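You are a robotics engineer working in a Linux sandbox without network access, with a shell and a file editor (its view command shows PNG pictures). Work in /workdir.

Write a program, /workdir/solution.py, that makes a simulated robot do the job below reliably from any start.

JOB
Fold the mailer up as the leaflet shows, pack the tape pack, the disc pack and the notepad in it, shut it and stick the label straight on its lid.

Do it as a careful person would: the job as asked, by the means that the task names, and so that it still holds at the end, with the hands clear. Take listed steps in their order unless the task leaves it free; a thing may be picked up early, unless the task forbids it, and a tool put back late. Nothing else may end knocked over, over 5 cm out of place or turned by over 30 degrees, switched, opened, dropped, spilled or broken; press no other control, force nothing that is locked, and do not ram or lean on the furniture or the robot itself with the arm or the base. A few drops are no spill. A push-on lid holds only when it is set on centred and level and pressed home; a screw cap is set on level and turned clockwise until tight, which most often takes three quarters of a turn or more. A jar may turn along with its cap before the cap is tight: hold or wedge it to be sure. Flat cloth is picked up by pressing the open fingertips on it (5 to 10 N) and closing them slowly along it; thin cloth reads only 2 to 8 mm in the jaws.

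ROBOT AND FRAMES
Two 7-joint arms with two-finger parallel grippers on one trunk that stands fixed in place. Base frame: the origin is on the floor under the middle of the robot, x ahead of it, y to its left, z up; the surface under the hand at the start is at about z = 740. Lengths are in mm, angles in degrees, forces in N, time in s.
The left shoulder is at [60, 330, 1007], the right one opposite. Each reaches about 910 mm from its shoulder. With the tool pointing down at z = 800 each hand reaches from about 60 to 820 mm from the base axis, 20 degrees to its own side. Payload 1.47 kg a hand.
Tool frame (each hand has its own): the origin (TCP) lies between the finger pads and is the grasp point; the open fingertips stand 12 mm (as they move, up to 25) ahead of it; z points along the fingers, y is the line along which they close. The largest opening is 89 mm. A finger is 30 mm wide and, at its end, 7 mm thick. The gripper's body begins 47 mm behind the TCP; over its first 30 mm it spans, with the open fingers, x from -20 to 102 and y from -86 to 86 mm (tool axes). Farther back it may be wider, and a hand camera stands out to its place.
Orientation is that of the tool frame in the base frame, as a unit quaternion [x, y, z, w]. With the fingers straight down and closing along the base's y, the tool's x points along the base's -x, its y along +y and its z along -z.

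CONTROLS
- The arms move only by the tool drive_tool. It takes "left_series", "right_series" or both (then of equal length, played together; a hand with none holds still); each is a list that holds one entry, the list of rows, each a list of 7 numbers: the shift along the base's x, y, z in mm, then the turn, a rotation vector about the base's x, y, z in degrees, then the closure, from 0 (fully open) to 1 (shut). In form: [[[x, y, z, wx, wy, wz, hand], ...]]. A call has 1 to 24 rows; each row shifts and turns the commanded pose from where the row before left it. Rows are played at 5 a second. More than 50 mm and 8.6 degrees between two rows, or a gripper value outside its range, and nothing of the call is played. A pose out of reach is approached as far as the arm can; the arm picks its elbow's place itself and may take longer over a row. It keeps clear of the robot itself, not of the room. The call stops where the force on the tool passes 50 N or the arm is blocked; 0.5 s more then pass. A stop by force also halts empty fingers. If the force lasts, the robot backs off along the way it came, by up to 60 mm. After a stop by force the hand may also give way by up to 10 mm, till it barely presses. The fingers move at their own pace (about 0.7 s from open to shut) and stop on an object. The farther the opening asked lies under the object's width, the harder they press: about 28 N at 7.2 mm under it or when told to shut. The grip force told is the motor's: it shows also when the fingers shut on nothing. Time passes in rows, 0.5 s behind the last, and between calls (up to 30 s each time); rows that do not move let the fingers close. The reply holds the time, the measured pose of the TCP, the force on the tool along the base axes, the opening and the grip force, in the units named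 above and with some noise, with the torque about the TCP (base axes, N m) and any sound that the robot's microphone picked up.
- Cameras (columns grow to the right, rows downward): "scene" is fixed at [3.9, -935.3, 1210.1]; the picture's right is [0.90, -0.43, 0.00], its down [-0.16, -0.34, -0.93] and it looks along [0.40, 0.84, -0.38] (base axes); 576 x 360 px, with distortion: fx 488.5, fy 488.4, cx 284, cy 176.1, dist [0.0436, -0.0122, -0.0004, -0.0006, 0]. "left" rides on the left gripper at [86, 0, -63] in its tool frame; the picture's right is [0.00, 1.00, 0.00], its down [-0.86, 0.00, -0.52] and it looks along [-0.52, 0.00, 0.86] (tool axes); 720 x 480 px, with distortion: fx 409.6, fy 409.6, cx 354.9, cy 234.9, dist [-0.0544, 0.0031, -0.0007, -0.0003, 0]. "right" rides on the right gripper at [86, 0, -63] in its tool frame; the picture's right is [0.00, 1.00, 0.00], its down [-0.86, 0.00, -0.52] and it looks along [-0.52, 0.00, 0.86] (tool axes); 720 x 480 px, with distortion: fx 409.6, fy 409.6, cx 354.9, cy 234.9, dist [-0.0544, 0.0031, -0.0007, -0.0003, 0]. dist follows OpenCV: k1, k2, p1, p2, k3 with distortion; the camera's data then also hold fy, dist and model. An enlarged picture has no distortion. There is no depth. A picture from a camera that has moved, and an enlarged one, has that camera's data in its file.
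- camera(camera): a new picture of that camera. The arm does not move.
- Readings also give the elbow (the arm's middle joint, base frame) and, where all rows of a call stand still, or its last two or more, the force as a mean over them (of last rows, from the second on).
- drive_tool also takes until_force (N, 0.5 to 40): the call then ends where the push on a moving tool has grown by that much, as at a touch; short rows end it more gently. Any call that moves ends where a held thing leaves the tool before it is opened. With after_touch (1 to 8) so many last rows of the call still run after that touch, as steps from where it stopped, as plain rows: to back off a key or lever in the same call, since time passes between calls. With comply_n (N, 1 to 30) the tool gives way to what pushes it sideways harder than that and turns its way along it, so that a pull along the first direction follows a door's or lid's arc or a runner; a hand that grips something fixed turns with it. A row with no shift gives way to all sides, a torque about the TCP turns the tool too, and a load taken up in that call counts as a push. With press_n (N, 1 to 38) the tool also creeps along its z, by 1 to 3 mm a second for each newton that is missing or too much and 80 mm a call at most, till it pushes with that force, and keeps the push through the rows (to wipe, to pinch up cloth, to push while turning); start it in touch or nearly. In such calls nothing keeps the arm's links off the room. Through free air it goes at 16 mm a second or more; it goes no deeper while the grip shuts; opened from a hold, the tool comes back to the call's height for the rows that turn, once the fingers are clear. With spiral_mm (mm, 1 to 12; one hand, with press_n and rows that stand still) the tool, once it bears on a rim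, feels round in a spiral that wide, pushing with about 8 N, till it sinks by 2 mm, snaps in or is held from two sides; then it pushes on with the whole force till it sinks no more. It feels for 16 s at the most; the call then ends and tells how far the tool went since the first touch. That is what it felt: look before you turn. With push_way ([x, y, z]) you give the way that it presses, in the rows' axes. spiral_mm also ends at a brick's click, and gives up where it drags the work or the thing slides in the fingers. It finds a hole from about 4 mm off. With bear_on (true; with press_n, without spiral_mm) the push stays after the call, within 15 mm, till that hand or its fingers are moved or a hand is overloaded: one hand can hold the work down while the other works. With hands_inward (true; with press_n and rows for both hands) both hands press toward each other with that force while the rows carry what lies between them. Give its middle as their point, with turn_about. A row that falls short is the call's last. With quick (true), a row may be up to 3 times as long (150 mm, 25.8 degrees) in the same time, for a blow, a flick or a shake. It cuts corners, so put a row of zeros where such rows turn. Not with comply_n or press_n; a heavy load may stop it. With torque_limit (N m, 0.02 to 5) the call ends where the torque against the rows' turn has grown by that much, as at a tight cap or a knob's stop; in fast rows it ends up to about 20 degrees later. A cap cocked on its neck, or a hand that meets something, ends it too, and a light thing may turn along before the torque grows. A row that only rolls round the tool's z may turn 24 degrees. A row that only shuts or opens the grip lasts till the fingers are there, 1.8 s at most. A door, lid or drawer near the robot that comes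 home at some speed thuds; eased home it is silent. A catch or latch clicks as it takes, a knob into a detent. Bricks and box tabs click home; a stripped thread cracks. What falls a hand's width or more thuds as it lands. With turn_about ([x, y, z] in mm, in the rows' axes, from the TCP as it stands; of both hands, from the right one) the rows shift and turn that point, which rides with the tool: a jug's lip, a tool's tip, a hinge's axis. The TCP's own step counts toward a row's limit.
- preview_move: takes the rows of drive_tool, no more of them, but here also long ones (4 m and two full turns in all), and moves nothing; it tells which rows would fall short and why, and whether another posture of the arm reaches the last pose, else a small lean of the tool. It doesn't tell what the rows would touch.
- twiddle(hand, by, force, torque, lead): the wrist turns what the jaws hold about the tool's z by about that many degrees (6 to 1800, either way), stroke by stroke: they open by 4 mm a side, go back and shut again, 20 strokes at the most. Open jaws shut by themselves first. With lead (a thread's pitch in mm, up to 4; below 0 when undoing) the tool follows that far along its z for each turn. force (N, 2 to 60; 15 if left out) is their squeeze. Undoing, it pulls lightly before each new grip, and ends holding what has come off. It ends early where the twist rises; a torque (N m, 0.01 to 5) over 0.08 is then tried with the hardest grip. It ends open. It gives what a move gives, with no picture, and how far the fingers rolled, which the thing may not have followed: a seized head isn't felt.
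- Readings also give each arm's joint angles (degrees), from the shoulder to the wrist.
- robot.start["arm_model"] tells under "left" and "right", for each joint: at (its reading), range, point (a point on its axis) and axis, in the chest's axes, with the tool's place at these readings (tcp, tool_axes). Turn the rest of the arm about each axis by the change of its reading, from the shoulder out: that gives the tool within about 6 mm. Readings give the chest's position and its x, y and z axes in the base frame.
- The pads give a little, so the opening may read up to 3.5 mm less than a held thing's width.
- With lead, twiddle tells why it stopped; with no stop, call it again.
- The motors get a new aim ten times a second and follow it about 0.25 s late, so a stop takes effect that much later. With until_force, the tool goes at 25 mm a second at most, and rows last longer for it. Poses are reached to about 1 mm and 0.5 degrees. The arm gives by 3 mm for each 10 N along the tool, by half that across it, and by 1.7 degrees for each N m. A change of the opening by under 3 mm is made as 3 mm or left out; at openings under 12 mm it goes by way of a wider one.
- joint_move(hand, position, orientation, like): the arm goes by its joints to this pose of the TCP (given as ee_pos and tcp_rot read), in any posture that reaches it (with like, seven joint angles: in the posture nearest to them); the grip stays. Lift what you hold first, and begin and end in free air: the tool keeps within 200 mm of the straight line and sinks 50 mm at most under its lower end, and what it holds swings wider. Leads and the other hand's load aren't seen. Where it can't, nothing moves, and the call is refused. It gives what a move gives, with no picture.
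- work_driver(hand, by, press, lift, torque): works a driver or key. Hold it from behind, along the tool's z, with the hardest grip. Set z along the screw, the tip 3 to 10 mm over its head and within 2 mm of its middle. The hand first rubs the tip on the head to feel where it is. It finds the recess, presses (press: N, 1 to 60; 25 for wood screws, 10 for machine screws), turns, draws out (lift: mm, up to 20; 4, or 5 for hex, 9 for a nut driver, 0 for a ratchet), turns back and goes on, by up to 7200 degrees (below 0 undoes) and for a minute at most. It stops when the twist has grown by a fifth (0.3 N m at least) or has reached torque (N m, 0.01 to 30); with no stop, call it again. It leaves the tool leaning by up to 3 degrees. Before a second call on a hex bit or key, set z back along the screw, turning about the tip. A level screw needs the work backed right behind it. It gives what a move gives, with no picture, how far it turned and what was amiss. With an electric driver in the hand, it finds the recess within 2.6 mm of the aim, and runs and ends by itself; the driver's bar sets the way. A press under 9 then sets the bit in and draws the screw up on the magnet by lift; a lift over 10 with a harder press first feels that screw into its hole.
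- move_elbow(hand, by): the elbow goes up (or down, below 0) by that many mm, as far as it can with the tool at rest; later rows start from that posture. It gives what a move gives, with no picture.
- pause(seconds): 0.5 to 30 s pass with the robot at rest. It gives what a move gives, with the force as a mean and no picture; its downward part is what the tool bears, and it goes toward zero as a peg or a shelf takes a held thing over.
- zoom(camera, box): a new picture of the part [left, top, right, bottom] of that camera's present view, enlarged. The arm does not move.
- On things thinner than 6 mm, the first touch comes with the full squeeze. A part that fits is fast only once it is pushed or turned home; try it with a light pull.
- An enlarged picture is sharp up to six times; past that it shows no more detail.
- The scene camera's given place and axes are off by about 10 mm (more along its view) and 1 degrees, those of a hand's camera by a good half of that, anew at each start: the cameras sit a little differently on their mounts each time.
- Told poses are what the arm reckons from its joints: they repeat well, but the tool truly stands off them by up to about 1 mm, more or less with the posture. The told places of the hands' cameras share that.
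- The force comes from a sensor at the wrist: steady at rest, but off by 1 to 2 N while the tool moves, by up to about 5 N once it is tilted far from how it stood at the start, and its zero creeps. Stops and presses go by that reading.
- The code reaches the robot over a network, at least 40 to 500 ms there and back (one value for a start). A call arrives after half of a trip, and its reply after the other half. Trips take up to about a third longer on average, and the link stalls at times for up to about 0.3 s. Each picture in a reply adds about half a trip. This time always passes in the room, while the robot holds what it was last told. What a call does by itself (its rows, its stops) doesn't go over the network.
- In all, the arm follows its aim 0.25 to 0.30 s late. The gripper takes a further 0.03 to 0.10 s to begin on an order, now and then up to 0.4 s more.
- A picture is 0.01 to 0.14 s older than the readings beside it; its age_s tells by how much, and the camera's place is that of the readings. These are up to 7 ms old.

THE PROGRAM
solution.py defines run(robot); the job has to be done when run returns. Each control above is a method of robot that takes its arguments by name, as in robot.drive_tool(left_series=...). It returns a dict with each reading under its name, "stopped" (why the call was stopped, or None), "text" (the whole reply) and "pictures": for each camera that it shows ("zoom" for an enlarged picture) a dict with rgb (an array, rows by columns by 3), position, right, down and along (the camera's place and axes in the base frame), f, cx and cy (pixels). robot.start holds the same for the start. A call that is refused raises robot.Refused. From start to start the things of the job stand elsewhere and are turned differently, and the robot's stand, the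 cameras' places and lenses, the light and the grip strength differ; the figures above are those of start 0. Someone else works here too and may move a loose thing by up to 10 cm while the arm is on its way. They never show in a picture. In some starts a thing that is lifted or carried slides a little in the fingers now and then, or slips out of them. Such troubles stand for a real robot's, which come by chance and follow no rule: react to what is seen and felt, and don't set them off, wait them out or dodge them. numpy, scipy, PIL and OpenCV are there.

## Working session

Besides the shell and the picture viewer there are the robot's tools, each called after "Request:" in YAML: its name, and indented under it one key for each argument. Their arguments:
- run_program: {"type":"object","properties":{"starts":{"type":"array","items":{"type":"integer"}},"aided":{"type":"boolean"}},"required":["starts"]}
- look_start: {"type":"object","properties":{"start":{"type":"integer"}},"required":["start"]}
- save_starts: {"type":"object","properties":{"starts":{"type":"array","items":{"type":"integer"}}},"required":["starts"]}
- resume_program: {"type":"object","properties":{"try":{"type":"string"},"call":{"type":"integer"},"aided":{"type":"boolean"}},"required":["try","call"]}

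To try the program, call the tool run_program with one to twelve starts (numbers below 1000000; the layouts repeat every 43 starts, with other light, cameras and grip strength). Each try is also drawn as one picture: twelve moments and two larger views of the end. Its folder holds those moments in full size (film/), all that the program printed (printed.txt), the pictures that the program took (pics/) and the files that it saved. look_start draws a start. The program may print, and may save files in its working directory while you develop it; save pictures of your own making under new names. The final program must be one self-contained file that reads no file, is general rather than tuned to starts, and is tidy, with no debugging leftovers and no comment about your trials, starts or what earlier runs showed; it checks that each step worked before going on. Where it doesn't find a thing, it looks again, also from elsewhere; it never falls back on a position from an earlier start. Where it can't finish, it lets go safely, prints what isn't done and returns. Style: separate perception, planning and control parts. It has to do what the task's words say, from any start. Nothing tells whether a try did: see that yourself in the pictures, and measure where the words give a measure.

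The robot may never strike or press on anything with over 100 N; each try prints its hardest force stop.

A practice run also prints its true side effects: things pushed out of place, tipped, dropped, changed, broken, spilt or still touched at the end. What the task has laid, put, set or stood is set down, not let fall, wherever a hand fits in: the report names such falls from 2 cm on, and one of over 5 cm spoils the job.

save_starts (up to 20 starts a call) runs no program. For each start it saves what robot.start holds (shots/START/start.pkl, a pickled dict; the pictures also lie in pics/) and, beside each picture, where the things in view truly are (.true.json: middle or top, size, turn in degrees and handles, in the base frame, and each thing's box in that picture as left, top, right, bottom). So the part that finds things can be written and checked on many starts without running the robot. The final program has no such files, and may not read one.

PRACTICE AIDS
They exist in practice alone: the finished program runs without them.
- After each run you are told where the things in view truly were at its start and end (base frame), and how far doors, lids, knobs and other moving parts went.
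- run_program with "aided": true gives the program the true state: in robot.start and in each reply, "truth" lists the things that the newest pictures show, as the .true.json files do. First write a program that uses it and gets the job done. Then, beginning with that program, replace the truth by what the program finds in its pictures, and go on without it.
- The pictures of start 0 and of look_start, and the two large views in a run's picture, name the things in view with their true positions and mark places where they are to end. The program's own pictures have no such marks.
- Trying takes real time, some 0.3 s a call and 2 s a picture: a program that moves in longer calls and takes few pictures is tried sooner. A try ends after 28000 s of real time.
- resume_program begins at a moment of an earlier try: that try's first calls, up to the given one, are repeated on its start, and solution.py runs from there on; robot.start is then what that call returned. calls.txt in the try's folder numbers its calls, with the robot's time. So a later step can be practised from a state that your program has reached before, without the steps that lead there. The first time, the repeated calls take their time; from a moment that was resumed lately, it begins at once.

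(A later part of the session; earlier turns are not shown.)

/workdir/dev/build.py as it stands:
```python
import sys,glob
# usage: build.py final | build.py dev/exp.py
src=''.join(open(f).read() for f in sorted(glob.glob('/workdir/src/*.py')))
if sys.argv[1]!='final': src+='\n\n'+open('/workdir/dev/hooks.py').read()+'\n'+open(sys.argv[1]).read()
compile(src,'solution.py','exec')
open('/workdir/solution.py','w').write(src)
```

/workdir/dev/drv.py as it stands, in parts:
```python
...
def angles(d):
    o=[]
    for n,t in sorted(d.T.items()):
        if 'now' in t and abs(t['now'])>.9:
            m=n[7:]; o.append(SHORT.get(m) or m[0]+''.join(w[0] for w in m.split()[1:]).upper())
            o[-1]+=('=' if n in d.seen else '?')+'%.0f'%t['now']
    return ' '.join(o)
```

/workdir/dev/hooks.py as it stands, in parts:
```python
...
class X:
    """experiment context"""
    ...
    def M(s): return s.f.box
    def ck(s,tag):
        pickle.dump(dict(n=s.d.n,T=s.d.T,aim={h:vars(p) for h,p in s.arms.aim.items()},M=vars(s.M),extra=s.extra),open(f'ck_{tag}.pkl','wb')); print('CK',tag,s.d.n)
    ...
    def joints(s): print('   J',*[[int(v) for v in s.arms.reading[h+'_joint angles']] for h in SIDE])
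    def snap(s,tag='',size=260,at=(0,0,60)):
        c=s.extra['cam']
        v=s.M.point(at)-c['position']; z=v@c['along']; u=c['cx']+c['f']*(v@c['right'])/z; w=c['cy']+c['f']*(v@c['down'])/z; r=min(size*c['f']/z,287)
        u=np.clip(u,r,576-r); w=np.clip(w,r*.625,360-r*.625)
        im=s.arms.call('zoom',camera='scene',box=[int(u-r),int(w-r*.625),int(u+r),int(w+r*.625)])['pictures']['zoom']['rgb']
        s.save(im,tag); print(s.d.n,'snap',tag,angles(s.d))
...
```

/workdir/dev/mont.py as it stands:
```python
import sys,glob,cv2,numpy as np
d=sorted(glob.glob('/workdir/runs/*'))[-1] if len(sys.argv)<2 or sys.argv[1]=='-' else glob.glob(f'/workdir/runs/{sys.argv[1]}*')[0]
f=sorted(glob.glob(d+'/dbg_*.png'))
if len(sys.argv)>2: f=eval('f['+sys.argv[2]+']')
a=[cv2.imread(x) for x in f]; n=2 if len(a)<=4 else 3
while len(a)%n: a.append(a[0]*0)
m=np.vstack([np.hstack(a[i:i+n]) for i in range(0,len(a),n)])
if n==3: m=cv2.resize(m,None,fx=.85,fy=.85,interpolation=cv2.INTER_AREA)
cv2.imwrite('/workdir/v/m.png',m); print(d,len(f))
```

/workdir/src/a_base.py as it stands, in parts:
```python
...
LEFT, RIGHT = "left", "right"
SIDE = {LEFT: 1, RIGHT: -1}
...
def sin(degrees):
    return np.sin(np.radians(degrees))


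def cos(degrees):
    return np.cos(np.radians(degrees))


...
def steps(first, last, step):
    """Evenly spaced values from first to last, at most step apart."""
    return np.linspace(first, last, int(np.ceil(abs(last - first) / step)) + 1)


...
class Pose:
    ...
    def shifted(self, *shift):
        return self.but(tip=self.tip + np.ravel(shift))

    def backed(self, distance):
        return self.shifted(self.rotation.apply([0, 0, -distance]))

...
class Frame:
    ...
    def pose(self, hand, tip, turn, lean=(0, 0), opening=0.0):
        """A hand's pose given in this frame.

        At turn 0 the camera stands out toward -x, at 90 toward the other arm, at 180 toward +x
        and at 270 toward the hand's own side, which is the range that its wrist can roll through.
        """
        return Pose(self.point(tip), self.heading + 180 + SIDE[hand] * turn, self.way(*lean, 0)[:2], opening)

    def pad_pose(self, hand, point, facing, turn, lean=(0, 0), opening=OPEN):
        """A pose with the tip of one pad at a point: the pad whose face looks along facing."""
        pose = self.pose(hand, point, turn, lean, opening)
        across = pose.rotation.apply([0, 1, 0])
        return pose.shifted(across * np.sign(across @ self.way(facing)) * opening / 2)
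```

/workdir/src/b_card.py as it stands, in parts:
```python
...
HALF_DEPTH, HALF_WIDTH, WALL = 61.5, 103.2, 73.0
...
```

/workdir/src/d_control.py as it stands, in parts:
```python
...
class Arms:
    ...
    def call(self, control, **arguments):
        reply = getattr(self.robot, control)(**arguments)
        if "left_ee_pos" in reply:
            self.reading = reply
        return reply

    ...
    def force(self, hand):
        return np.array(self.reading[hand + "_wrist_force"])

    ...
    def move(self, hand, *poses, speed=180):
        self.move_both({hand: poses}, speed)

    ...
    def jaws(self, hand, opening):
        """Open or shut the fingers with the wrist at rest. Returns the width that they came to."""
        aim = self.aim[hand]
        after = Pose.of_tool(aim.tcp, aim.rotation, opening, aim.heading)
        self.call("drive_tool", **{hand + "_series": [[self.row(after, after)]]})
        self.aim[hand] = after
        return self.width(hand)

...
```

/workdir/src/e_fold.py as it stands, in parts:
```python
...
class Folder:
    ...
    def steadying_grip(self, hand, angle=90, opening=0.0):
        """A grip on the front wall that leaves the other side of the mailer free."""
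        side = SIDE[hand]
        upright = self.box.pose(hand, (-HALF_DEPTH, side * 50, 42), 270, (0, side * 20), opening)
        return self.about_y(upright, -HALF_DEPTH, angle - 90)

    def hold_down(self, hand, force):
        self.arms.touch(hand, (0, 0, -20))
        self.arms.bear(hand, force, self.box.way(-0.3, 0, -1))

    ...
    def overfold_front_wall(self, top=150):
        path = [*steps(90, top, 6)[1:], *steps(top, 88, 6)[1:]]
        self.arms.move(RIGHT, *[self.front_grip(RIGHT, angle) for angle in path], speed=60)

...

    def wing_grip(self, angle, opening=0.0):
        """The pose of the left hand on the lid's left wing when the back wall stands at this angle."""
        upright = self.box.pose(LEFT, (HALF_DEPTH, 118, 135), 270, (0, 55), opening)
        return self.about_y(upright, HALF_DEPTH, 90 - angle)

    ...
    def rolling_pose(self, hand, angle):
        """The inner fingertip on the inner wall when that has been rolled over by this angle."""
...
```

Request:
resume_program:
  try: "runs/022_start5"
  call: 65
  aided: true

```text
start 5: the program ran to its end; ended at 157 s after 20 calls; force stops 0; side effects: parcel front is still touched; parcel left side is still touched; parcel left inner is still touched; picture: runs/023_start5/film.png
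truly, at the start (base frame, mm): mailer middle [486.0, -121.0, 741.0], turned -93.0 degrees; tape pack middle [420.0, 291.0, 756.0], turned -91.0 degrees; mailer inside top [490.0, -121.0, 743.0], turned -93.0 degrees; disc pack middle [520.0, 284.0, 756.0], turned -98.0 degrees; notepad middle [620.0, 277.0, 756.0], turned -89.0 degrees; label middle [393.0, -451.0, 815.0], turned -116.0 degrees; mailer right front ear middle [382.0, -243.0, 741.0], turned to -0.0 degrees (shut 90.0, open 0.0); mailer front wall middle [388.0, -115.0, 741.0], turned to 0.0 degrees (shut 90.0, open 0.0); mailer right outer wall middle [477.0, -261.0, 741.0], turned to 0.0 degrees (shut 90.0, open 0.0); mailer right wall top middle [475.0, -300.0, 741.0], turned to 0.0 degrees (shut 90.0, open 0.0); mailer right inner wall middle [473.0, -340.0, 741.0], turned to 0.0 degrees (shut 90.0, open 0.0); mailer right back ear middle [575.0, -254.0, 741.0], turned to 0.0 degrees (shut 90.0, open 0.0); mailer back wall middle [584.0, -127.0, 741.0], turned to -0.0 degrees (shut 90.0, open 0.0); mailer left front ear middle [397.0, 12.0, 741.0], turned to -0.0 degrees (shut 90.0, open 0.0); goods board middle [520.0, 284.0, 744.0], turned -94.0 degrees; mailer left inner wall middle [498.0, 98.0, 741.0], turned to 0.0 degrees (shut 90.0, open 0.0)
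truly, at the end (base frame, mm): mailer middle [437.0, -103.0, 742.0], turned -90.0 degrees; mailer inside top [441.0, -103.0, 743.0], turned -90.0 degrees; disc pack middle [520.0, 284.0, 756.0], turned -98.0 degrees; label middle [393.0, -451.0, 815.0], turned -116.0 degrees; mailer left inner wall middle [437.0, -32.0, 805.0], turned to 104.0 degrees (shut 90.0, open 0.0); mailer left wall top middle [437.0, 1.0, 818.0], turned to 13.9 degrees (shut 90.0, open 0.0); mailer left outer wall middle [437.0, 1.0, 778.0], turned to 89.2 degrees (shut 90.0, open 0.0); mailer left front ear middle [402.0, -3.0, 777.0], turned to 89.5 degrees (shut 90.0, open 0.0); mailer front wall middle [374.0, -103.0, 778.0], turned to 88.9 degrees (shut 90.0, open 0.0); mailer left back ear middle [492.0, -2.0, 786.0], turned to 89.0 degrees (shut 90.0, open 0.0); mailer right front ear middle [374.0, -230.0, 777.0], turned to -1.0 degrees (shut 90.0, open 0.0); mailer right outer wall middle [437.0, -243.0, 742.0], turned to 0.5 degrees (shut 90.0, open 0.0); mailer back wall middle [517.0, -103.0, 773.0], turned to 59.4 degrees (shut 90.0, open 0.0); mailer left lid wing middle [565.0, 17.0, 856.0], turned to 1.4 degrees (shut 90.0, open 0.0); mailer right wall top middle [437.0, -283.0, 742.0], turned to 0.0 degrees (shut 90.0, open 0.0); mailer lid middle [566.0, -103.0, 856.0], turned to -0.2 degrees (shut 90.0, open 0.0)
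truly, parts that move: mailer right front ear turns from 90 (shut) to 0 (open) degrees: -0 at the start, -1 to -0 on the way, -1 at the end; mailer front wall turns from 90 (shut) to 0 (open) degrees: 0 at the start, 0 to 89.3 on the way, 88.9 at the end; mailer right outer wall turns from 90 (shut) to 0 (open) degrees: 0 at the start, 0 to 0.7 on the way, 0.5 at the end; mailer right wall top turns from 90 (shut) to 0 (open) degrees: 0 at the start, 0 to 0 on the way, 0 at the end; mailer right inner wall turns from 90 (shut) to 0 (open) degrees: 0 at the start, 0 to 0 on the way, -0 at the end; mailer right back ear turns from 90 (shut) to 0 (open) degrees: 0 at the start, -0.9 to 0 on the way, -0.9 at the end; mailer back wall turns from 90 (shut) to 0 (open) degrees: -0 at the start, -0 to 78.4 on the way, 59.4 at the end; mailer left front ear turns from 90 (shut) to 0 (open) degrees: -0 at the start, -1 to 162.9 on the way, 89.5 at the end
66 raise_sid L(-29,278,134)F(0,1,0)w0 B=58 F=80 lBE?73 lFE=84 lLW?1 rFE=-1 M(0,0,2) 0 t0
67 raise_sid R(-42,-50,89)F(1,1,1)w3 B=57 M(5,0,27) 0 t24
68 raise_sid L(-30,238,14)F(0,1,0)w0 F=79 lIW=1 lOW=3 lWT=1 M(6,0,27) 0 t24
69 raise_sid R(-69,-49,40)F(0,2,4)w3 F=80 lIW=5 lOW=11 lWT=6 M(-1,1,3) 0 t1
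70 raise_sid L(-19,209,88)F(0,2,0)w0 lBE=73 lIW=7 lOW=39 lWT=8 M(0,0,2) 0 t1
71 raise_sid L(-7,117,126)F(-1,2,0)w0 B?57 lBE=86 lFE=88 lLW=1 lOW=83 lWT=7 M(0,0,2) 0 t0
72 snap raised B?57 F=80 lBE=86 lFE=88 lIW=7 lLW=1 lOW=83 lWT=7 rFE=-1
CK raised 72
   J [72, 2, -46, 138, 72, 42, -121] [63, -11, -34, 164, 43, 9, 74]
73 run R(-62,-50,40)F(0,1,5)w3 F=89 lFE=89 lIW=6 lOW=84 lWT=6 M(0,0,2) 0 t0
74 run L(-5,74,112)F(1,1,2)w0 lBE=93 lFE=90 lIW=14 lOW=90 lWT=33 M(-1,-1,2) 0 t0
75 snap 45 B?57 F=89 lBE=93 lFE=90 lIW=14 lLW=1 lOW=90 lWT=33 rFE=-1
CK r45 75
76 run L(-5,79,78)F(0,0,3)w65 B=57 lBE=91 lIW=66 lOW=89 lWT=28 M(0,0,2) 0 t0
77 snap 90 B=57 F=89 lBE=91 lFE=90 lIW=66 lLW=1 lOW=89 lWT=28 rFE=-1
CK r90 77
78 run L(-5,77,62)F(-11,4,33)w55 lBE=90 lIW=98 lOW=90 lWT=9 M(0,0,1) 0 t0
79 snap 130 B=57 F=89 lBE=90 lFE=90 lIW=98 lLW=1 lOW=90 lWT=9 rFE=-1
CK r130 79
80 run L(-5,78,56)F(-12,-4,45)w54 B=58 lBE=89 lIW=102 lWT=10 M(0,0,1) 0 t0
81 snap 160 B=58 F=89 lBE=89 lFE=90 lIW=102 lLW=1 lOW=90 lWT=10 rFE=-1
CK r160 81
82 run L(-4,79,53)F(-8,-16,39)w53 B=59 lIW=103 lOW=89 lWT=12 M(0,0,1) 0 t0
83 snap 178 B=59 F=89 lBE=89 lFE=90 lIW=103 lLW=1 lOW=89 lWT=12 rFE=-1
CK r178 83
84 run L(-4,80,51)F(-8,-16,36)w52 lIW=104 lWT=14 M(0,0,1) 0 t0
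85 snap shut B=59 F=89 lBE=89 lFE=90 lIW=104 lLW=1 lOW=89 lWT=14 rFE=-1
   J [80, 23, -39, 119, 26, 41, -156] [58, -6, -35, 157, 37, 24, 78]
```

```bash
cd /workdir; python3 dev/mont.py 023 0:6
```

```text
/workdir/runs/023_start5 6
```

View /workdir/v/m.png

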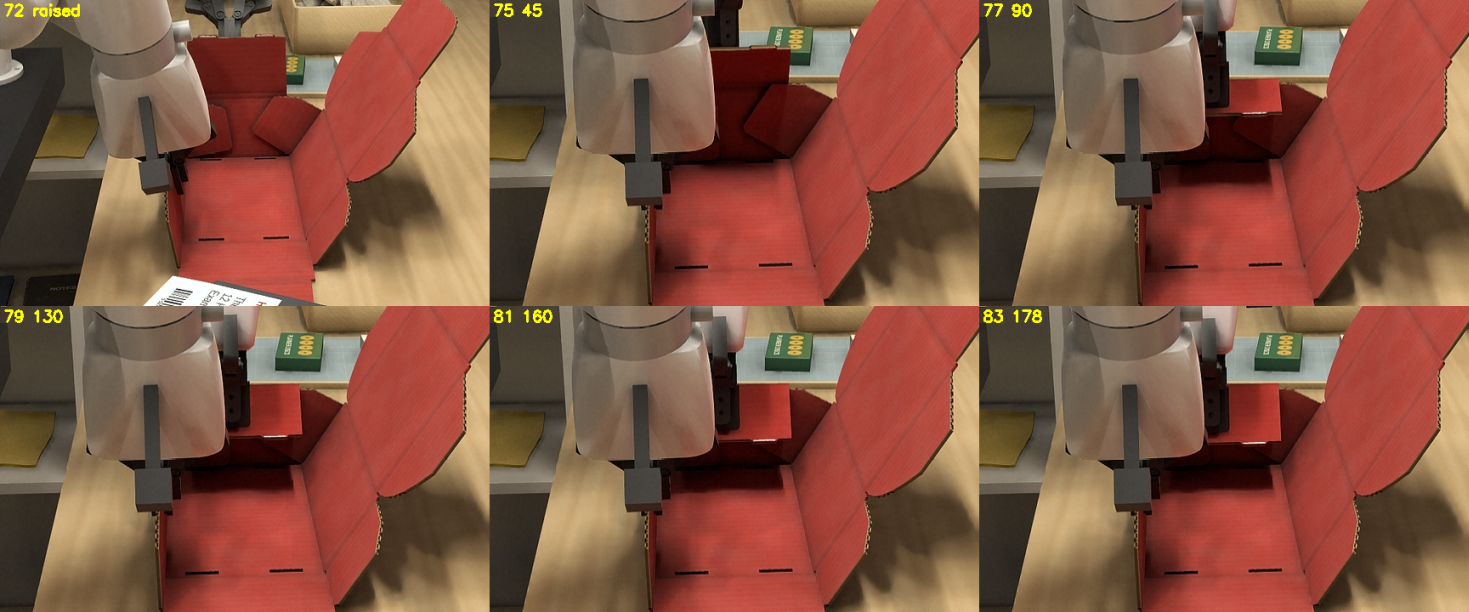

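```bash
cd /workdir
python3 - <<'E'
s=open('src/e_fold.py').read()
s=s.replace('''    def wing_grip(self, angle, opening=0.0):
        """The pose of the left hand on the lid's left wing when the back wall stands at this angle."""
        upright = self.box.pose(LEFT, (HALF_DEPTH, 118, 135), 270, (0, 55), opening)''','''    def wing_grip(self, angle, opening=0.0, hand=LEFT):
        """The pose of a hand on the lid's wing when the back wall stands at this angle."""
        upright = self.box.pose(hand, (HALF_DEPTH, SIDE[hand] * 118, 135), 270, (0, SIDE[hand] * 55), opening)''')
open('src/e_fold.py','w').write(s)
E
cat > dev/exp.py <<'E'
def run(robot):
    x=X(robot,('023','r90')); a=x.arms; f=x.f
    a.move(RIGHT,f.steadying_grip(RIGHT,84),f.steadying_grip(RIGHT,82,36),speed=40)
    a.move(RIGHT,a.aim[RIGHT].backed(90))
    ready=f.wing_grip(60,70,RIGHT)
    a.move(RIGHT,ready.backed(70).shifted(0,0,30),ready.backed(70)); x.snap('ready')
    a.move(RIGHT,ready,f.wing_grip(60,0,RIGHT),speed=70)
    a.move(RIGHT,*[f.wing_grip(t,0,RIGHT) for t in steps(60,90,5)],speed=70); x.snap('wing'); x.ck('wing'); x.joints()
    for t0,t1 in ((90,110),(110,130),(130,150),(150,165),(165,178)):
        a.move(LEFT,*[f.rolling_pose(LEFT,t) for t in steps(t0,t1,7)[1:]],speed=50)
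        if t1 in(130,165): x.snap(str(t1),200)
        if np.linalg.norm(a.force(LEFT))>25: break
    else: a.jaws(LEFT,0)
    x.snap('shut',200); x.ck('shut')
E
python3 dev/build.py dev/exp.py
```

```text
(no output)
```

Request:
resume_program:
  try: "runs/023_start5"
  call: 77
  aided: true

```text
start 5: the program ran to its end; ended at 169 s after 16 calls; force stops 0; side effects: parcel right dust is still touched; parcel left side is still touched; parcel left inner is still touched; picture: runs/024_start5/film.png
truly, at the start (base frame, mm): mailer middle [486.0, -121.0, 741.0], turned -93.0 degrees; tape pack middle [420.0, 291.0, 756.0], turned -91.0 degrees; mailer inside top [490.0, -121.0, 743.0], turned -93.0 degrees; disc pack middle [520.0, 284.0, 756.0], turned -98.0 degrees; notepad middle [620.0, 277.0, 756.0], turned -89.0 degrees; label middle [393.0, -451.0, 815.0], turned -116.0 degrees; mailer right front ear middle [382.0, -243.0, 741.0], turned to -0.0 degrees (shut 90.0, open 0.0); mailer front wall middle [388.0, -115.0, 741.0], turned to 0.0 degrees (shut 90.0, open 0.0); mailer right outer wall middle [477.0, -261.0, 741.0], turned to 0.0 degrees (shut 90.0, open 0.0); mailer right wall top middle [475.0, -300.0, 741.0], turned to 0.0 degrees (shut 90.0, open 0.0); mailer right inner wall middle [473.0, -340.0, 741.0], turned to 0.0 degrees (shut 90.0, open 0.0); mailer right back ear middle [575.0, -254.0, 741.0], turned to 0.0 degrees (shut 90.0, open 0.0); mailer back wall middle [584.0, -127.0, 741.0], turned to -0.0 degrees (shut 90.0, open 0.0); mailer left front ear middle [397.0, 12.0, 741.0], turned to -0.0 degrees (shut 90.0, open 0.0); goods board middle [520.0, 284.0, 744.0], turned -94.0 degrees; mailer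 left inner wall middle [498.0, 98.0, 741.0], turned to 0.0 degrees (shut 90.0, open 0.0)
truly, at the end (base frame, mm): mailer middle [436.0, -100.0, 741.0], turned -91.0 degrees; tape pack middle [420.0, 291.0, 756.0], turned -91.0 degrees; mailer inside top [440.0, -100.0, 743.0], turned -91.0 degrees; disc pack middle [520.0, 284.0, 756.0], turned -98.0 degrees; notepad middle [620.0, 277.0, 756.0], turned -89.0 degrees; label middle [393.0, -451.0, 815.0], turned -116.0 degrees; mailer left inner wall middle [438.0, -21.0, 791.0], turned to 112.3 degrees (shut 90.0, open 0.0); mailer left wall top middle [438.0, 2.0, 817.0], turned to 33.2 degrees (shut 90.0, open 0.0); mailer right lid wing middle [498.0, -221.0, 875.0], turned to -1.2 degrees (shut 90.0, open 0.0); mailer left outer wall middle [438.0, 3.0, 778.0], turned to 89.5 degrees (shut 90.0, open 0.0); mailer left front ear middle [395.0, 1.0, 782.0], turned to 89.4 degrees (shut 90.0, open 0.0); mailer left back ear middle [473.0, -1.0, 777.0], turned to 89.5 degrees (shut 90.0, open 0.0); mailer right back ear middle [497.0, -229.0, 777.0], turned to -0.9 degrees (shut 90.0, open 0.0); mailer back wall middle [499.0, -102.0, 778.0], turned to 88.4 degrees (shut 90.0, open 0.0); mailer front wall middle [366.0, -99.0, 777.0], turned to 76.1 degrees (shut 90.0, open 0.0); mailer lid middle [500.0, -102.0, 874.0], turned to 1.5 degrees (shut 90.0, open 0.0)
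truly, parts that move: mailer right front ear turns from 90 (shut) to 0 (open) degrees: -0 at the start, -1 to -0 on the way, -1 at the end; mailer front wall turns from 90 (shut) to 0 (open) degrees: 0 at the start, 0 to 89.3 on the way, 76.1 at the end; mailer right outer wall turns from 90 (shut) to 0 (open) degrees: 0 at the start, 0 to 0.7 on the way, 0.4 at the end; mailer right wall top turns from 90 (shut) to 0 (open) degrees: 0 at the start, 0 to 0 on the way, 0 at the end; mailer right inner wall turns from 90 (shut) to 0 (open) degrees: 0 at the start, 0 to 0 on the way, -0 at the end; mailer right back ear turns from 90 (shut) to 0 (open) degrees: 0 at the start, -0.9 to 0 on the way, -0.9 at the end; mailer back wall turns from 90 (shut) to 0 (open) degrees: -0 at the start, -0 to 88.5 on the way, 88.4 at the end; mailer left front ear turns from 90 (shut) to 0 (open) degrees: -0 at the start, -0 to 90.2 on the way, 89.4 at the end
78 run R(-67,-51,42)F(1,1,1)w36 B=57 F=76 lBE=90 lFE=89 lIW=67 lLW=1 lOW=89 lWT=28 rFE=-1 M(-1,0,1) 0 t0
79 run R(-79,-81,126)F(1,1,2)w36 F=75 lOW=88 M(0,0,1) 0 t0
80 run R(148,-175,152)F(1,2,3)w70 lIW=66 lWT=29 rFE?-1 M(0,0,1) 0 t0
81 snap ready B=57 F=75 lBE=90 lFE=89 lIW=66 lLW=1 lOW=88 lWT=29 rFE?-1
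82 run R(130,-118,117)F(2,1,3)w3 B=58 lLW?1 lWT=30 Lid=3 M(-1,0,2) 0 t0
83 run R(62,-118,135)F(3,2,5)w3 B=88 F?75 lBE=89 lIW=64 lLW=1 lOW=87 lWT=33 Lid=2 M(-2,0,2) 0 t0
84 snap wing B=88 F=75 lBE=89 lFE=89 lIW=64 lLW=1 lOW=87 lWT=33 Lid=2 rFE?-1
CK wing 84
   J [82, 23, -41, 116, 20, 47, -150] [33, 17, -48, 125, 66, 81, 38]
85 run L(-5,81,60)F(0,0,1)w60 F=75 lIW=75 lOW=88 lWT=38 M(-1,1,2) -1 t0
86 run L(-5,84,45)F(1,0,2)w48 lBE=90 lFE=90 lIW=92 lOW=89 M(-2,1,2) -1 t0
87 snap 130 B=88 F=75 lBE=90 lFE=90 lIW=92 lLW=1 lOW=89 lWT=38 Lid=2 rFE?-1
88 run L(-4,87,41)F(-2,1,14)w38 lFE=89 lIW=108 lWT=32 M(-1,0,1) 0 t0
89 run L(-4,88,39)F(-3,-6,17)w36 lIW=111 lOW=90 lWT=31 Lid=1 M(-1,0,2) -1 t0
90 snap 165 B=88 F=75 lBE=90 lFE=89 lIW=111 lLW=1 lOW=90 lWT=31 Lid=1 rFE?-1
91 run L(-3,91,38)F(-1,-9,17)w35 F=76 lIW=112 lWT=32 Lid=2 rLW=-1 M(-1,3,1) -1 t0
92 run L(-3,91,38)F(-1,-9,17)w34 lWT=33 M(-1,3,1) -1 t0
93 snap shut B=88 F=76 lBE=90 lFE=89 lIW=112 lLW=1 lOW=90 lWT=33 Lid=2 rFE?-1 rLW=-1
CK shut 93
```

```bash
cd /workdir
cat > dev/exp.py <<'E'
def run(robot):
    x=X(robot,('020','back')); a=x.arms; f=x.f; M=f.box
    f.overfold_front_wall(150)
    holder=M.pose(LEFT,(10,200,15),200,(0,10))
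    a.move(LEFT,holder.shifted(0,0,80),holder); f.hold_down(LEFT,28); x.snap('held')
    def push(t): return M.pad_pose(RIGHT,(-61.5-62*cos(t)-1.5*sin(t),-28,1.5+62*sin(t)-1.5*cos(t)),(1,0,0),90,opening=26)
    a.move(RIGHT,push(80),speed=40); x.ck('prepress')
    for top in (160,170,178):
        a.move(RIGHT,*map(push,steps(80,top,6)),speed=70); x.snap('top%d'%top,200)
        a.move(RIGHT,*map(push,steps(top,75,6)),speed=70)
    x.snap('end',200)
E
python3 dev/build.py dev/exp.py
```

```text
(no output)
```

Request:
resume_program:
  try: "runs/020_start5"
  call: 35
  aided: true

```text
start 5: the program crashed; ended at 100 s after 13 calls; force stops 1, the hardest at 59 N; side effects: parcel front is still touched; parcel left inner is still touched; picture: runs/025_start5/film.png
truly, at the start (base frame, mm): mailer middle [486.0, -121.0, 741.0], turned -93.0 degrees; tape pack middle [420.0, 291.0, 756.0], turned -91.0 degrees; mailer inside top [490.0, -121.0, 743.0], turned -93.0 degrees; disc pack middle [520.0, 284.0, 756.0], turned -98.0 degrees; notepad middle [620.0, 277.0, 756.0], turned -89.0 degrees; label middle [393.0, -451.0, 815.0], turned -116.0 degrees; mailer right front ear middle [382.0, -243.0, 741.0], turned to -0.0 degrees (shut 90.0, open 0.0); mailer front wall middle [388.0, -115.0, 741.0], turned to 0.0 degrees (shut 90.0, open 0.0); mailer right outer wall middle [477.0, -261.0, 741.0], turned to 0.0 degrees (shut 90.0, open 0.0); mailer right wall top middle [475.0, -300.0, 741.0], turned to 0.0 degrees (shut 90.0, open 0.0); mailer right inner wall middle [473.0, -340.0, 741.0], turned to 0.0 degrees (shut 90.0, open 0.0); mailer right back ear middle [575.0, -254.0, 741.0], turned to 0.0 degrees (shut 90.0, open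 0.0); mailer back wall middle [584.0, -127.0, 741.0], turned to -0.0 degrees (shut 90.0, open 0.0); mailer left front ear middle [397.0, 12.0, 741.0], turned to -0.0 degrees (shut 90.0, open 0.0); goods board middle [520.0, 284.0, 744.0], turned -94.0 degrees; mailer left inner wall middle [498.0, 98.0, 741.0], turned to 0.0 degrees (shut 90.0, open 0.0)
truly, at the end (base frame, mm): mailer middle [453.0, -106.0, 741.0], turned -88.0 degrees; tape pack middle [420.0, 291.0, 756.0], turned -91.0 degrees; mailer inside top [457.0, -106.0, 743.0], turned -88.0 degrees; disc pack middle [520.0, 284.0, 756.0], turned -98.0 degrees; notepad middle [620.0, 277.0, 756.0], turned -89.0 degrees; label middle [393.0, -451.0, 815.0], turned -116.0 degrees; mailer left inner wall middle [444.0, 113.0, 741.0], turned to 0.2 degrees (shut 90.0, open 0.0); mailer left wall top middle [446.0, 74.0, 742.0], turned to -0.2 degrees (shut 90.0, open 0.0); mailer front wall middle [421.0, -107.0, 762.0], turned to 145.4 degrees (shut 90.0, open 0.0); mailer left outer wall middle [447.0, 34.0, 742.0], turned to 0.0 degrees (shut 90.0, open 0.0); mailer left front ear middle [409.0, 18.0, 771.0], turned to -23.4 degrees (shut 90.0, open 0.0); mailer back wall middle [545.0, -102.0, 763.0], turned to 35.1 degrees (shut 90.0, open 0.0); mailer right front ear middle [420.0, -233.0, 771.0], turned to -23.4 degrees (shut 90.0, open 0.0); mailer left back ear middle [538.0, 26.0, 762.0], turned to 0.1 degrees (shut 90.0, open 0.0); mailer right outer wall middle [459.0, -246.0, 741.0], turned to 0.0 degrees (shut 90.0, open 0.0); mailer right back ear middle [549.0, -230.0, 762.0], turned to 0.1 degrees (shut 90.0, open 0.0)
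truly, parts that move: mailer right front ear turns from 90 (shut) to 0 (open) degrees: -0 at the start, -23.4 to -0 on the way, -23.4 at the end; mailer front wall turns from 90 (shut) to 0 (open) degrees: 0 at the start, 0 to 148.5 on the way, 145.4 at the end; mailer right outer wall turns from 90 (shut) to 0 (open) degrees: 0 at the start, 0 to 0.1 on the way, 0 at the end; mailer right wall top turns from 90 (shut) to 0 (open) degrees: 0 at the start, 0 to 0.1 on the way, 0.1 at the end; mailer right inner wall turns from 90 (shut) to 0 (open) degrees: 0 at the start, 0 to 0 on the way, 0 at the end; mailer right back ear turns from 90 (shut) to 0 (open) degrees: 0 at the start, 0 to 0.1 on the way, 0.1 at the end; mailer back wall turns from 90 (shut) to 0 (open) degrees: -0 at the start, -0 to 97.9 on the way, 35.1 at the end; mailer left front ear turns from 90 (shut) to 0 (open) degrees: -0 at the start, -23.4 to -0 on the way, -23.4 at the end
36 overfold_ R(-63,-28,48)F(0,0,1)w3 B=35 F=85 lFE=-1 rFE=-1 M(1,-5,4) 0 t3
37 run L(11,200,16)F(0,0,0)w0  M(1,-6,4) 0 t3
38 run L(10,199,5)F(0,0,1)w0  M(1,-6,4) 0 t2
39 run L(10,199,2)F(-7,7,32)w0 B=36 F=88 lIW=2 lOW=-3 lWT=2 M(1,-6,7) 0 t0
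40 snap held B=36 F=88 lFE=-1 lIW=2 lOW=-3 lWT=2 rFE=-1
41 run R(-61,-28,62)F(-1,1,1)w26 B=35 F=81 M(1,-6,2) 0 t0
CK prepress 41
42 run R(8,-28,35)F(-13,-4,28)w29 F=147 lFE=-19 rFE=-19 M(2,-6,1) 0 t0
43 snap top160 B=35 F=147 lFE=-19 rFE=-19
44 run R(-65,-28,61)F(0,1,1)w26 F=80 lFE=-8 rFE=-8 M(2,-6,2) 0 t0
45 run R(15,-28,33)F(-12,-7,41)w30 F=148 lFE=-22 rFE=-22 M(9,-6,1) 2 t0
46 snap top170 B=35 F=148 lFE=-23 rFE=-23
47 run R(-66,-27,61)F(0,1,1)w26 F=84 lFE=-12 rFE=-12 M(9,-6,2) 2 t0
   >> 48 stops so far: 1, the hardest at 59 N | stopped in row 18 (right hand): the force on the tool passed its limit at 59 N (the readings are from after the stop); the commanded pose is now the measured one
48 run R(12,-28,31)F(-1,-1,8)w32 F=146 lFE=-23 rFE=-23 M(13,-6,1) 2 t0
Traceback (most recent call last):
  File "solution.py", line 523, in run
    a.move(RIGHT,*map(push,steps(80,top,6)),speed=70); x.snap('top%d'%top,200)
    ~~~~~~^^^^^^^^^^^^^^^^^^^^^^^^^^^^^^^^^^^^^^^^^^^
  File "solution.py", line 264, in move
    self.move_both({hand: poses}, speed)
    ~~~~~~~~~~~~~~^^^^^^^^^^^^^^^^^^^^^^
  File "solution.py", line 269, in move_both
    raise Failure("a move was " + stopped)
<run_path>.Failure: a move was stopped in row 18 (right hand): the force on the tool passed its limit at 59 N (the readings are from after the stop); the commanded pose is now the measured one
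```

```bash
cd /workdir; grep -n -E "F=1[45][0-9]|front wall[^0-9]*1[45][0-9]|159" runs/0*/printed.txt | cut -c1-330 | head -20; python3 dev/mont.py 025
```

```text
runs/005_start0/printed.txt:54:4.600415945053101 0 88.8 [620.3, 180.2, 752.5] [0.3, 0.0, 0.3] stopped in row 17 (left hand): the force on the tool changed by as much as was asked; the commanded pose now lies on the row's line, as far along as the tool got
runs/014_start5/printed.txt:1:[6] hold L[37.8 54.3  6.6] F[-1.6  2.  25.8] R[-159.9  -40.7   15.8] F[-0.1  0.5  0.5] | FW=26 M=[-2.  2.  1.] yaw -91.0 tilt 0
runs/014_start5/printed.txt:34:held [-14.7 -41.   17.4] [-2.7  1.5 13.6] [ 3.8  1.7 24.9] FW 159.1 [7.  1.1 1. ]
runs/021_start5/printed.txt:2:37 run R(-20,-26,28)F(-3,0,16)w8 F=142 lFE=-8 rFE=-8 M(10,-3,1) 0 t0
runs/021_start5/printed.txt:3:38 snap fover B=35 F=142 lFE=-8 rFE=-8
runs/025_start5/printed.txt:8:42 run R(8,-28,35)F(-13,-4,28)w29 F=147 lFE=-19 rFE=-19 M(2,-6,1) 0 t0
runs/025_start5/printed.txt:9:43 snap top160 B=35 F=147 lFE=-19 rFE=-19
runs/025_start5/printed.txt:11:45 run R(15,-28,33)F(-12,-7,41)w30 F=148 lFE=-22 rFE=-22 M(9,-6,1) 2 t0
runs/025_start5/printed.txt:12:46 snap top170 B=35 F=148 lFE=-23 rFE=-23
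runs/025_start5/printed.txt:15:48 run R(12,-28,31)F(-1,-1,8)w32 F=146 lFE=-23 rFE=-23 M(13,-6,1) 2 t0
/workdir/runs/025_start5 3
```

View /workdir/v/m.png

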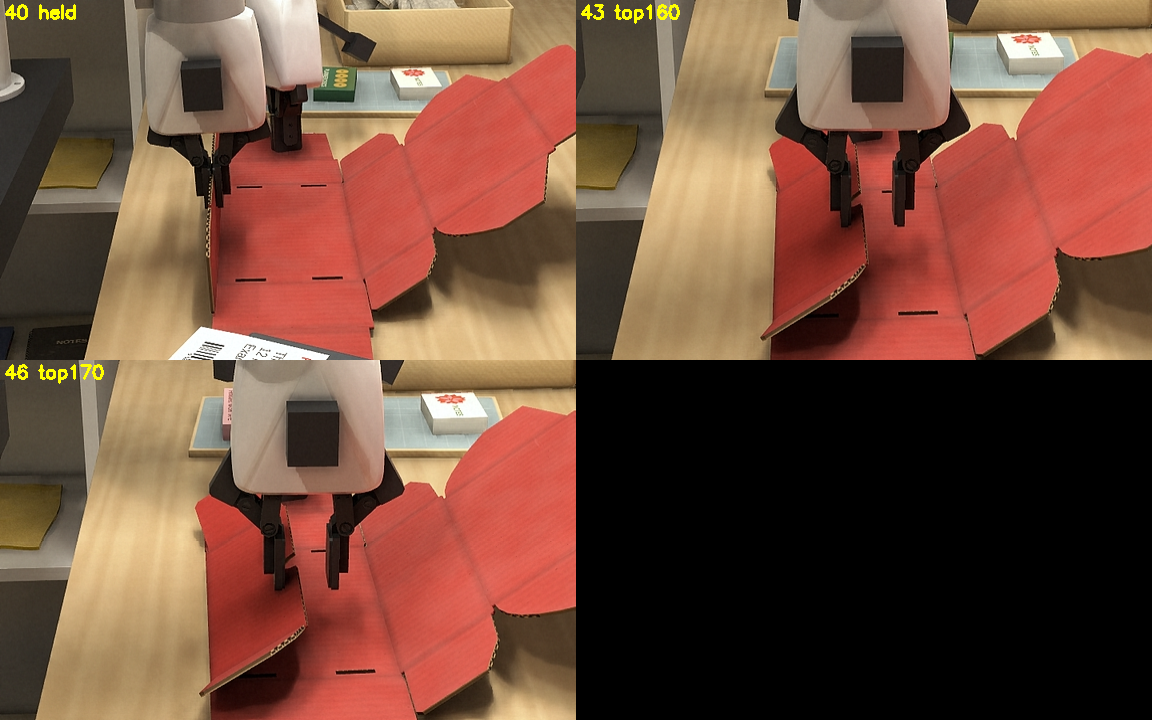

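```bash
cd /workdir; cut -c1-240 runs/014_start5/printed.txt; sed -n '/^def run/,$p' runs/014_start5/solution.py | cut -c1-260
```

```text
[6] hold L[37.8 54.3  6.6] F[-1.6  2.  25.8] R[-159.9  -40.7   15.8] F[-0.1  0.5  0.5] | FW=26 M=[-2.  2.  1.] yaw -91.0 tilt 0
 [-91.  -40.5  45.9] [-3.7  0.9  1.5] [ 4.4  2.  25. ] FW 71.0 [7.  1.1 1. ]
80 [-78.5 -40.5  52.4] [-2.8  1.1  0.3] [ 4.3  2.  25.1] FW 81.2 [7.  1.1 2. ]
held [-78.4 -40.5  52.5] [-2.6  1.1  0.3] [ 4.2  1.8 24.9] FW 81.2 [7.  1.1 2. ]
   back 70 [-94.9 -40.8  46. ] [-1.6  0.5  0.6] [ 4.4  1.8 24.8] FW 67.7 [7.  1.1 1. ]
   back 60 [-104.6  -41.3   45.8] [-0.9  1.   0.4] [ 4.   2.3 25.1] FW 59.1 [7.  1.1 1. ]
rest [-104.8  -41.3   45.7] [-1.1  0.3  0.8] [ 4.1  2.1 25.3] FW 58.9 [7.  1.1 1. ]
105 [-56.1 -40.3  52.7] [-2.8  1.9  1.2] [ 4.   1.8 25. ] FW 100.4 [7.  1.1 1. ]
held [-56.  -40.3  52.7] [-2.6  1.9  1.2] [ 4.1  1.9 25. ] FW 100.5 [7.  1.1 1. ]
   back 95 [-65.1 -41.3  53.6] [-2.3  0.4  0.4] [ 4.6  1.9 24.2] FW 92.0 [7.  1.1 1. ]
   back 85 [-73.3 -41.2  53.5] [-1.1  0.7  0.2] [ 4.   1.9 24.7] FW 85.2 [7.  1.1 1. ]
   back 75 [-89.7 -41.4  45.3] [-1.   1.1  0.9] [ 4.1  1.9 25.1] FW 72.0 [7.  1.1 1. ]
   back 65 [-99.6 -41.3  45.8] [-0.3  0.9  0.8] [ 3.8  1.8 25. ] FW 63.7 [7.  1.1 1. ]
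rest [-99.9 -41.1  45.2] [-0.8  0.7  0.9] [ 3.8  2.  25.2] FW 63.2 [7.  1.1 1. ]
125 [-39.2 -41.6  45.7] [-1.9  1.   2.7] [ 3.8  1.9 25. ] FW 118.0 [7.  1.1 1. ]
held [-39.2 -41.7  45.7] [-1.7  0.8  2.6] [ 3.9  2.1 25.1] FW 118.0 [7.  1.1 1. ]
   back 115 [-47.2 -41.9  48.9] [-1.9 -0.4  1.6] [ 3.9  1.9 25. ] FW 109.4 [7.  1.1 1. ]
   back 105 [-55.7 -41.   52.5] [-1.7  0.6  0.4] [ 4.   1.7 24.6] FW 100.8 [7.  1.1 1. ]
   back 95 [-64.2 -41.1  53.7] [-0.5  0.5  1.3] [ 3.9  1.9 24.9] FW 92.8 [7.  1.1 1. ]
   back 85 [-73.3 -41.   53.9] [-0.6  1.2  0.6] [ 3.7  2.  25.1] FW 85.3 [7.  1.1 1. ]
   back 75 [-89.8 -41.4  44.9] [0.1 0.5 1.1] [ 3.8  2.1 25.3] FW 72.1 [7.  1.1 1. ]
rest [-89.8 -41.6  44.9] [-0.5  0.1  1. ] [ 3.8  2.1 25.2] FW 72.1 [7.  1.1 1. ]
150 [-22.8 -40.7  31.7] [-3.2  2.1  8. ] [ 3.7  1.8 25. ] FW 139.2 [7.  1.1 1. ]
held [-22.8 -40.7  31.7] [-3.3  2.3  7.9] [ 3.9  1.7 24.9] FW 139.2 [7.  1.1 1. ]
   back 140 [-28.4 -41.5  36.2] [-1.1  1.4  2.7] [ 3.8  1.7 25. ] FW 132.2 [7.  1.1 1. ]
   back 130 [-35.9 -42.3  41.6] [-1.2 -0.   1. ] [ 3.6  1.9 25.2] FW 122.7 [7.  1.1 1. ]
   back 120 [-43.  -41.8  47.1] [-0.5  0.4  1.1] [ 3.5  2.2 25.3] FW 114.1 [7.  1.1 1. ]
   back 110 [-50.5 -41.3  50.5] [-0.9  1.3  0.7] [ 3.5  2.  25.3] FW 105.9 [7.  1.1 1. ]
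   back 100 [-60.  -42.1  52.7] [-0.9  0.2  1.3] [ 3.6  1.9 25.3] FW 97.0 [7.  1.1 1. ]
   back 90 [-68.3 -41.3  53.3] [-0.6  0.8  0.7] [ 3.4  1.8 25.3] FW 89.1 [7.  1.1 1. ]
   back 80 [-77.4 -41.5  52.1] [-0.2  0.6  0.6] [ 3.5  1.8 25.3] FW 82.0 [7.  1.1 1. ]
rest [-77.5 -41.5  51.9] [-0.6  0.5  0.5] [ 3.3  2.  25.5] FW 81.9 [7.  1.1 1. ]
172 [-14.8 -41.1  17.6] [-3.   1.4 14. ] [ 3.9  1.8 24.8] FW 158.7 [7.  1.1 1. ]
held [-14.7 -41.   17.4] [-2.7  1.5 13.6] [ 3.8  1.7 24.9] FW 159.1 [7.  1.1 1. ]
   back 162 [-16.4 -41.   21.5] [0.1 1.7 6.2] [ 3.6  1.8 24.9] FW 154.2 [7.  1.1 1. ]
   back 152 [-21.6 -42.   27.2] [-0.1  0.8  3. ] [ 3.6  2.  25.2] FW 145.7 [7.  1.1 1. ]
   back 142 [-28.1 -41.6  34.2] [-1.   0.7  1.8] [ 3.4  2.  25. ] FW 133.7 [7.  1.1 1. ]
   back 132 [-33.8 -41.6  40.5] [-1.   1.1  1.1] [ 3.3  1.9 25.1] FW 125.2 [7.  1.1 1. ]
   back 122 [-41.  -41.7  45.9] [-0.7  1.   0.5] [ 3.3  1.9 25.2] FW 116.3 [7.  1.1 1. ]
   back 112 [-49.3 -41.3  49.8] [-0.2  1.1  0.8] [ 3.4  2.  25.2] FW 107.4 [7.  1.1 1. ]
rest [-49.3 -41.4  49.7] [-0.8  1.4  1.1] [ 3.1  1.9 25.4] FW 107.5 [7.  1.1 1. ]
rest [-49.3 -41.5  49.7] [-0.8  0.5  1.1] [ 3.   2.1 25.5] FW 107.6 [7.  1.1 1. ]
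def run(robot):
    b=Bot2(robot); b.mo=A(493,-120,740); b.mr=Rz(-1); b.g={'left':0,'right':0}
    def pr(tag=''): print(tag,np.round(b.tip('right'),1),b.F('right'),b.F('left'),'FW',b.T['mailer front wall']['now'],b.L(b.T['mailer']['centre']))
    b.go(left=[b.ctip('left')+[0,0,80]],right=[b.ctip('right')+[-20,0,60]])
    b.go(left=[([45,50,60],tool(270,25,45),1)],right=[([-160,-40,100],tool(90,0,0),1)])
    b.go(left=[[45,50,12]],right=[[-160,-40,15]])
    b.touch('left',[0,0,-20]); b.bear('left',25,(-.35,.2,-1)); b.st('hold','scene')
    def P(a,r=52):
        t=np.radians(a); return A(-61.5-r*np.cos(t)-1.5*np.sin(t)-6,-40,1.5+r*np.sin(t)-1.5*np.cos(t))
    b.go(right=[[-130,-40,22],[-110,-40,38],[-90,-40,45]],speed=50); pr()
    last=75
    for a in (80,105,125,150,172):
        b.go(right=[P(x) for x in np.arange(last,a+.1,5)],speed=50); b.rel('right',[0,0,0]); pr(a)
        b.call('pause',seconds=2); pr('held')
        back=np.arange(a,50,-10)
        for x in back[1:]:
            b.go(right=[P(x) if x>75 else A(-90-(75-x),-40,45)],speed=50); pr('   back %d'%x)
            if abs(b.F('right')[0])<.35 and x<a-25: break
        last=max(x,75)
        b.call('pause',seconds=3); pr('rest')
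    b.call('pause',seconds=20); pr('rest')
```

```bash
cd /workdir; ls runs/014_start5 runs/014_start5/film; python3 - <<'E'
import cv2,glob,numpy as np
f=sorted(glob.glob('/workdir/runs/014_start5/film/*'))
im=cv2.imread('/workdir/runs/014_start5/film.png'); print(im.shape)
E
tail -30 runs/014_start5/calls.txt | cut -c1-120
```

```text
runs/014_start5:
calls.txt
film
film.png
pics
printed.txt
solution.py

runs/014_start5/film:
00_0s.png
01_11s.png
02_21s.png
03_32s.png
04_45s.png
05_56s.png
06_61s.png
07_74s.png
08_88s.png
09_101s.png
10_115s.png
11_141s.png
(1000, 1280, 3)
50 77.7 s drive_tool
51 80.3 s pause
52 81.1 s drive_tool
53 81.8 s drive_tool
54 82.6 s drive_tool
55 83.4 s drive_tool
56 84.4 s drive_tool
57 87.9 s pause
58 91.7 s drive_tool
59 92.5 s drive_tool
60 95.1 s pause
61 95.8 s drive_tool
62 96.6 s drive_tool
63 97.4 s drive_tool
64 98.2 s drive_tool
65 99.0 s drive_tool
66 99.8 s drive_tool
67 100.5 s drive_tool
68 104.1 s pause
69 108.5 s drive_tool
70 109.2 s drive_tool
71 111.8 s pause
72 112.6 s drive_tool
73 113.4 s drive_tool
74 114.1 s drive_tool
75 114.9 s drive_tool
76 115.7 s drive_tool
77 116.5 s drive_tool
78 120.0 s pause
79 140.6 s pause
```

```bash
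cd /workdir; cat > dev/exp.py <<'E'
def run(robot):
    d=Dev(robot); r=d.camera(camera='scene'); print(angles(d)); r=d.zoom(camera='scene',box=[130,90,370,240]); print(angles(d))
    cv2.imwrite('dbg_01.png',cv2.resize(r['pictures']['zoom']['rgb'][...,::-1].copy(),(1152,720)))
E
python3 dev/build.py dev/exp.py
```

```text
(no output)
```

Request:
resume_program:
  try: "runs/014_start5"
  call: 71
  aided: true

```text
start 5: the program ran to its end; ended at 112 s after 2 calls; force stops 0; side effects: parcel is still touched; parcel front is still touched; picture: runs/026_start5/film.png
truly, at the start (base frame, mm): mailer middle [486.0, -121.0, 741.0], turned -93.0 degrees; tape pack middle [420.0, 291.0, 756.0], turned -91.0 degrees; mailer inside top [490.0, -121.0, 743.0], turned -93.0 degrees; disc pack middle [520.0, 284.0, 756.0], turned -98.0 degrees; notepad middle [620.0, 277.0, 756.0], turned -89.0 degrees; label middle [393.0, -451.0, 815.0], turned -116.0 degrees; mailer right front ear middle [382.0, -243.0, 741.0], turned to -0.0 degrees (shut 90.0, open 0.0); mailer front wall middle [388.0, -115.0, 741.0], turned to 0.0 degrees (shut 90.0, open 0.0); mailer right outer wall middle [477.0, -261.0, 741.0], turned to 0.0 degrees (shut 90.0, open 0.0); mailer right wall top middle [475.0, -300.0, 741.0], turned to 0.0 degrees (shut 90.0, open 0.0); mailer right inner wall middle [473.0, -340.0, 741.0], turned to 0.0 degrees (shut 90.0, open 0.0); mailer right back ear middle [575.0, -254.0, 741.0], turned to 0.0 degrees (shut 90.0, open 0.0); mailer back wall middle [584.0, -127.0, 741.0], turned to -0.0 degrees (shut 90.0, open 0.0); mailer left front ear middle [397.0, 12.0, 741.0], turned to -0.0 degrees (shut 90.0, open 0.0); goods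 board middle [520.0, 284.0, 744.0], turned -94.0 degrees; mailer left inner wall middle [498.0, 98.0, 741.0], turned to 0.0 degrees (shut 90.0, open 0.0)
truly, at the end (base frame, mm): mailer middle [500.0, -119.0, 741.0], turned -87.0 degrees; tape pack middle [420.0, 291.0, 756.0], turned -91.0 degrees; mailer inside top [504.0, -119.0, 743.0], turned -87.0 degrees; disc pack middle [520.0, 284.0, 756.0], turned -98.0 degrees; notepad middle [620.0, 277.0, 756.0], turned -89.0 degrees; label middle [393.0, -451.0, 815.0], turned -116.0 degrees; mailer front wall middle [472.0, -120.0, 754.0], turned to 159.1 degrees (shut 90.0, open 0.0); mailer right front ear middle [467.0, -230.0, 779.0], turned to -71.0 degrees (shut 90.0, open 0.0); mailer back wall middle [598.0, -115.0, 742.0], turned to 0.0 degrees (shut 90.0, open 0.0); mailer left back ear middle [590.0, 13.0, 742.0], turned to 0.0 degrees (shut 90.0, open 0.0); mailer left outer wall middle [493.0, 21.0, 741.0], turned to 0.0 degrees (shut 90.0, open 0.0); mailer left front ear middle [457.0, -12.0, 779.0], turned to -71.0 degrees (shut 90.0, open 0.0); mailer right outer wall middle [506.0, -259.0, 741.0], turned to -0.0 degrees (shut 90.0, open 0.0); mailer left wall top middle [491.0, 61.0, 742.0], turned to -0.0 degrees (shut 90.0, open 0.0); mailer right wall top middle [508.0, -299.0, 742.0], turned to 0.0 degrees (shut 90.0, open 0.0); mailer right back ear middle [602.0, -242.0, 742.0], turned to 0.0 degrees (shut 90.0, open 0.0)
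truly, parts that move: mailer right front ear turns from 90 (shut) to 0 (open) degrees: -0 at the start, -71 to -0 on the way, -71 at the end; mailer front wall turns from 90 (shut) to 0 (open) degrees: 0 at the start, 0 to 159.1 on the way, 159.1 at the end; mailer right outer wall turns from 90 (shut) to 0 (open) degrees: 0 at the start, 0 to 0 on the way, -0 at the end; mailer right wall top turns from 90 (shut) to 0 (open) degrees: 0 at the start, 0 to 0 on the way, 0 at the end; mailer right inner wall turns from 90 (shut) to 0 (open) degrees: 0 at the start, 0 to 0 on the way, 0 at the end; mailer right back ear turns from 90 (shut) to 0 (open) degrees: 0 at the start, 0 to 0 on the way, 0 at the end; mailer back wall turns from 90 (shut) to 0 (open) degrees: -0 at the start, -0 to -0 on the way, 0 at the end; mailer left front ear turns from 90 (shut) to 0 (open) degrees: -0 at the start, -71 to -0 on the way, -71 at the end
F=159 lFE=-71 rFE=-71
F=159 lFE=-71 rFE=-71
```

```bash
cd /workdir
cat > dev/exp.py <<'E'
def run(robot):
    x=X(robot,('025','prepress')); a=x.arms; f=x.f; M=f.box; x.auto=False
    def push(t,s=55): return M.pad_pose(RIGHT,(-61.5-s*cos(t)-1.5*sin(t),-28,1.5+s*sin(t)-1.5*cos(t)),(1,0,0),90,opening=26)
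    def F(): return x.d.T['mailer front wall']['now']
    for top,dwell,speed in ((135,0,70),(135,0,70),(135,0,70),(135,20,70),(146,0,70),(146,0,70),(146,20,70),(146,0,20),(152,0,70),(152,0,70),(152,20,70)):
        a.move(RIGHT,*map(push,steps(70,top,7)),speed=90); m=F(); fo=a.force(RIGHT); e=x.d.T['mailer left front ear']['now']
        if dwell: a.call('pause',seconds=dwell)
        m2=F(); fo2=a.force(RIGHT)
        a.move(RIGHT,*map(push,steps(top,100,7)),speed=90);a.move(RIGHT,*map(push,steps(100,66,4)),speed=speed); r=F()
        a.call('pause',seconds=2)
        print(top,dwell,'max',m,m2,'F',fo,fo2,'ear',e,'rest',r,F())
E
python3 dev/build.py dev/exp.py
```

```text
(no output)
```

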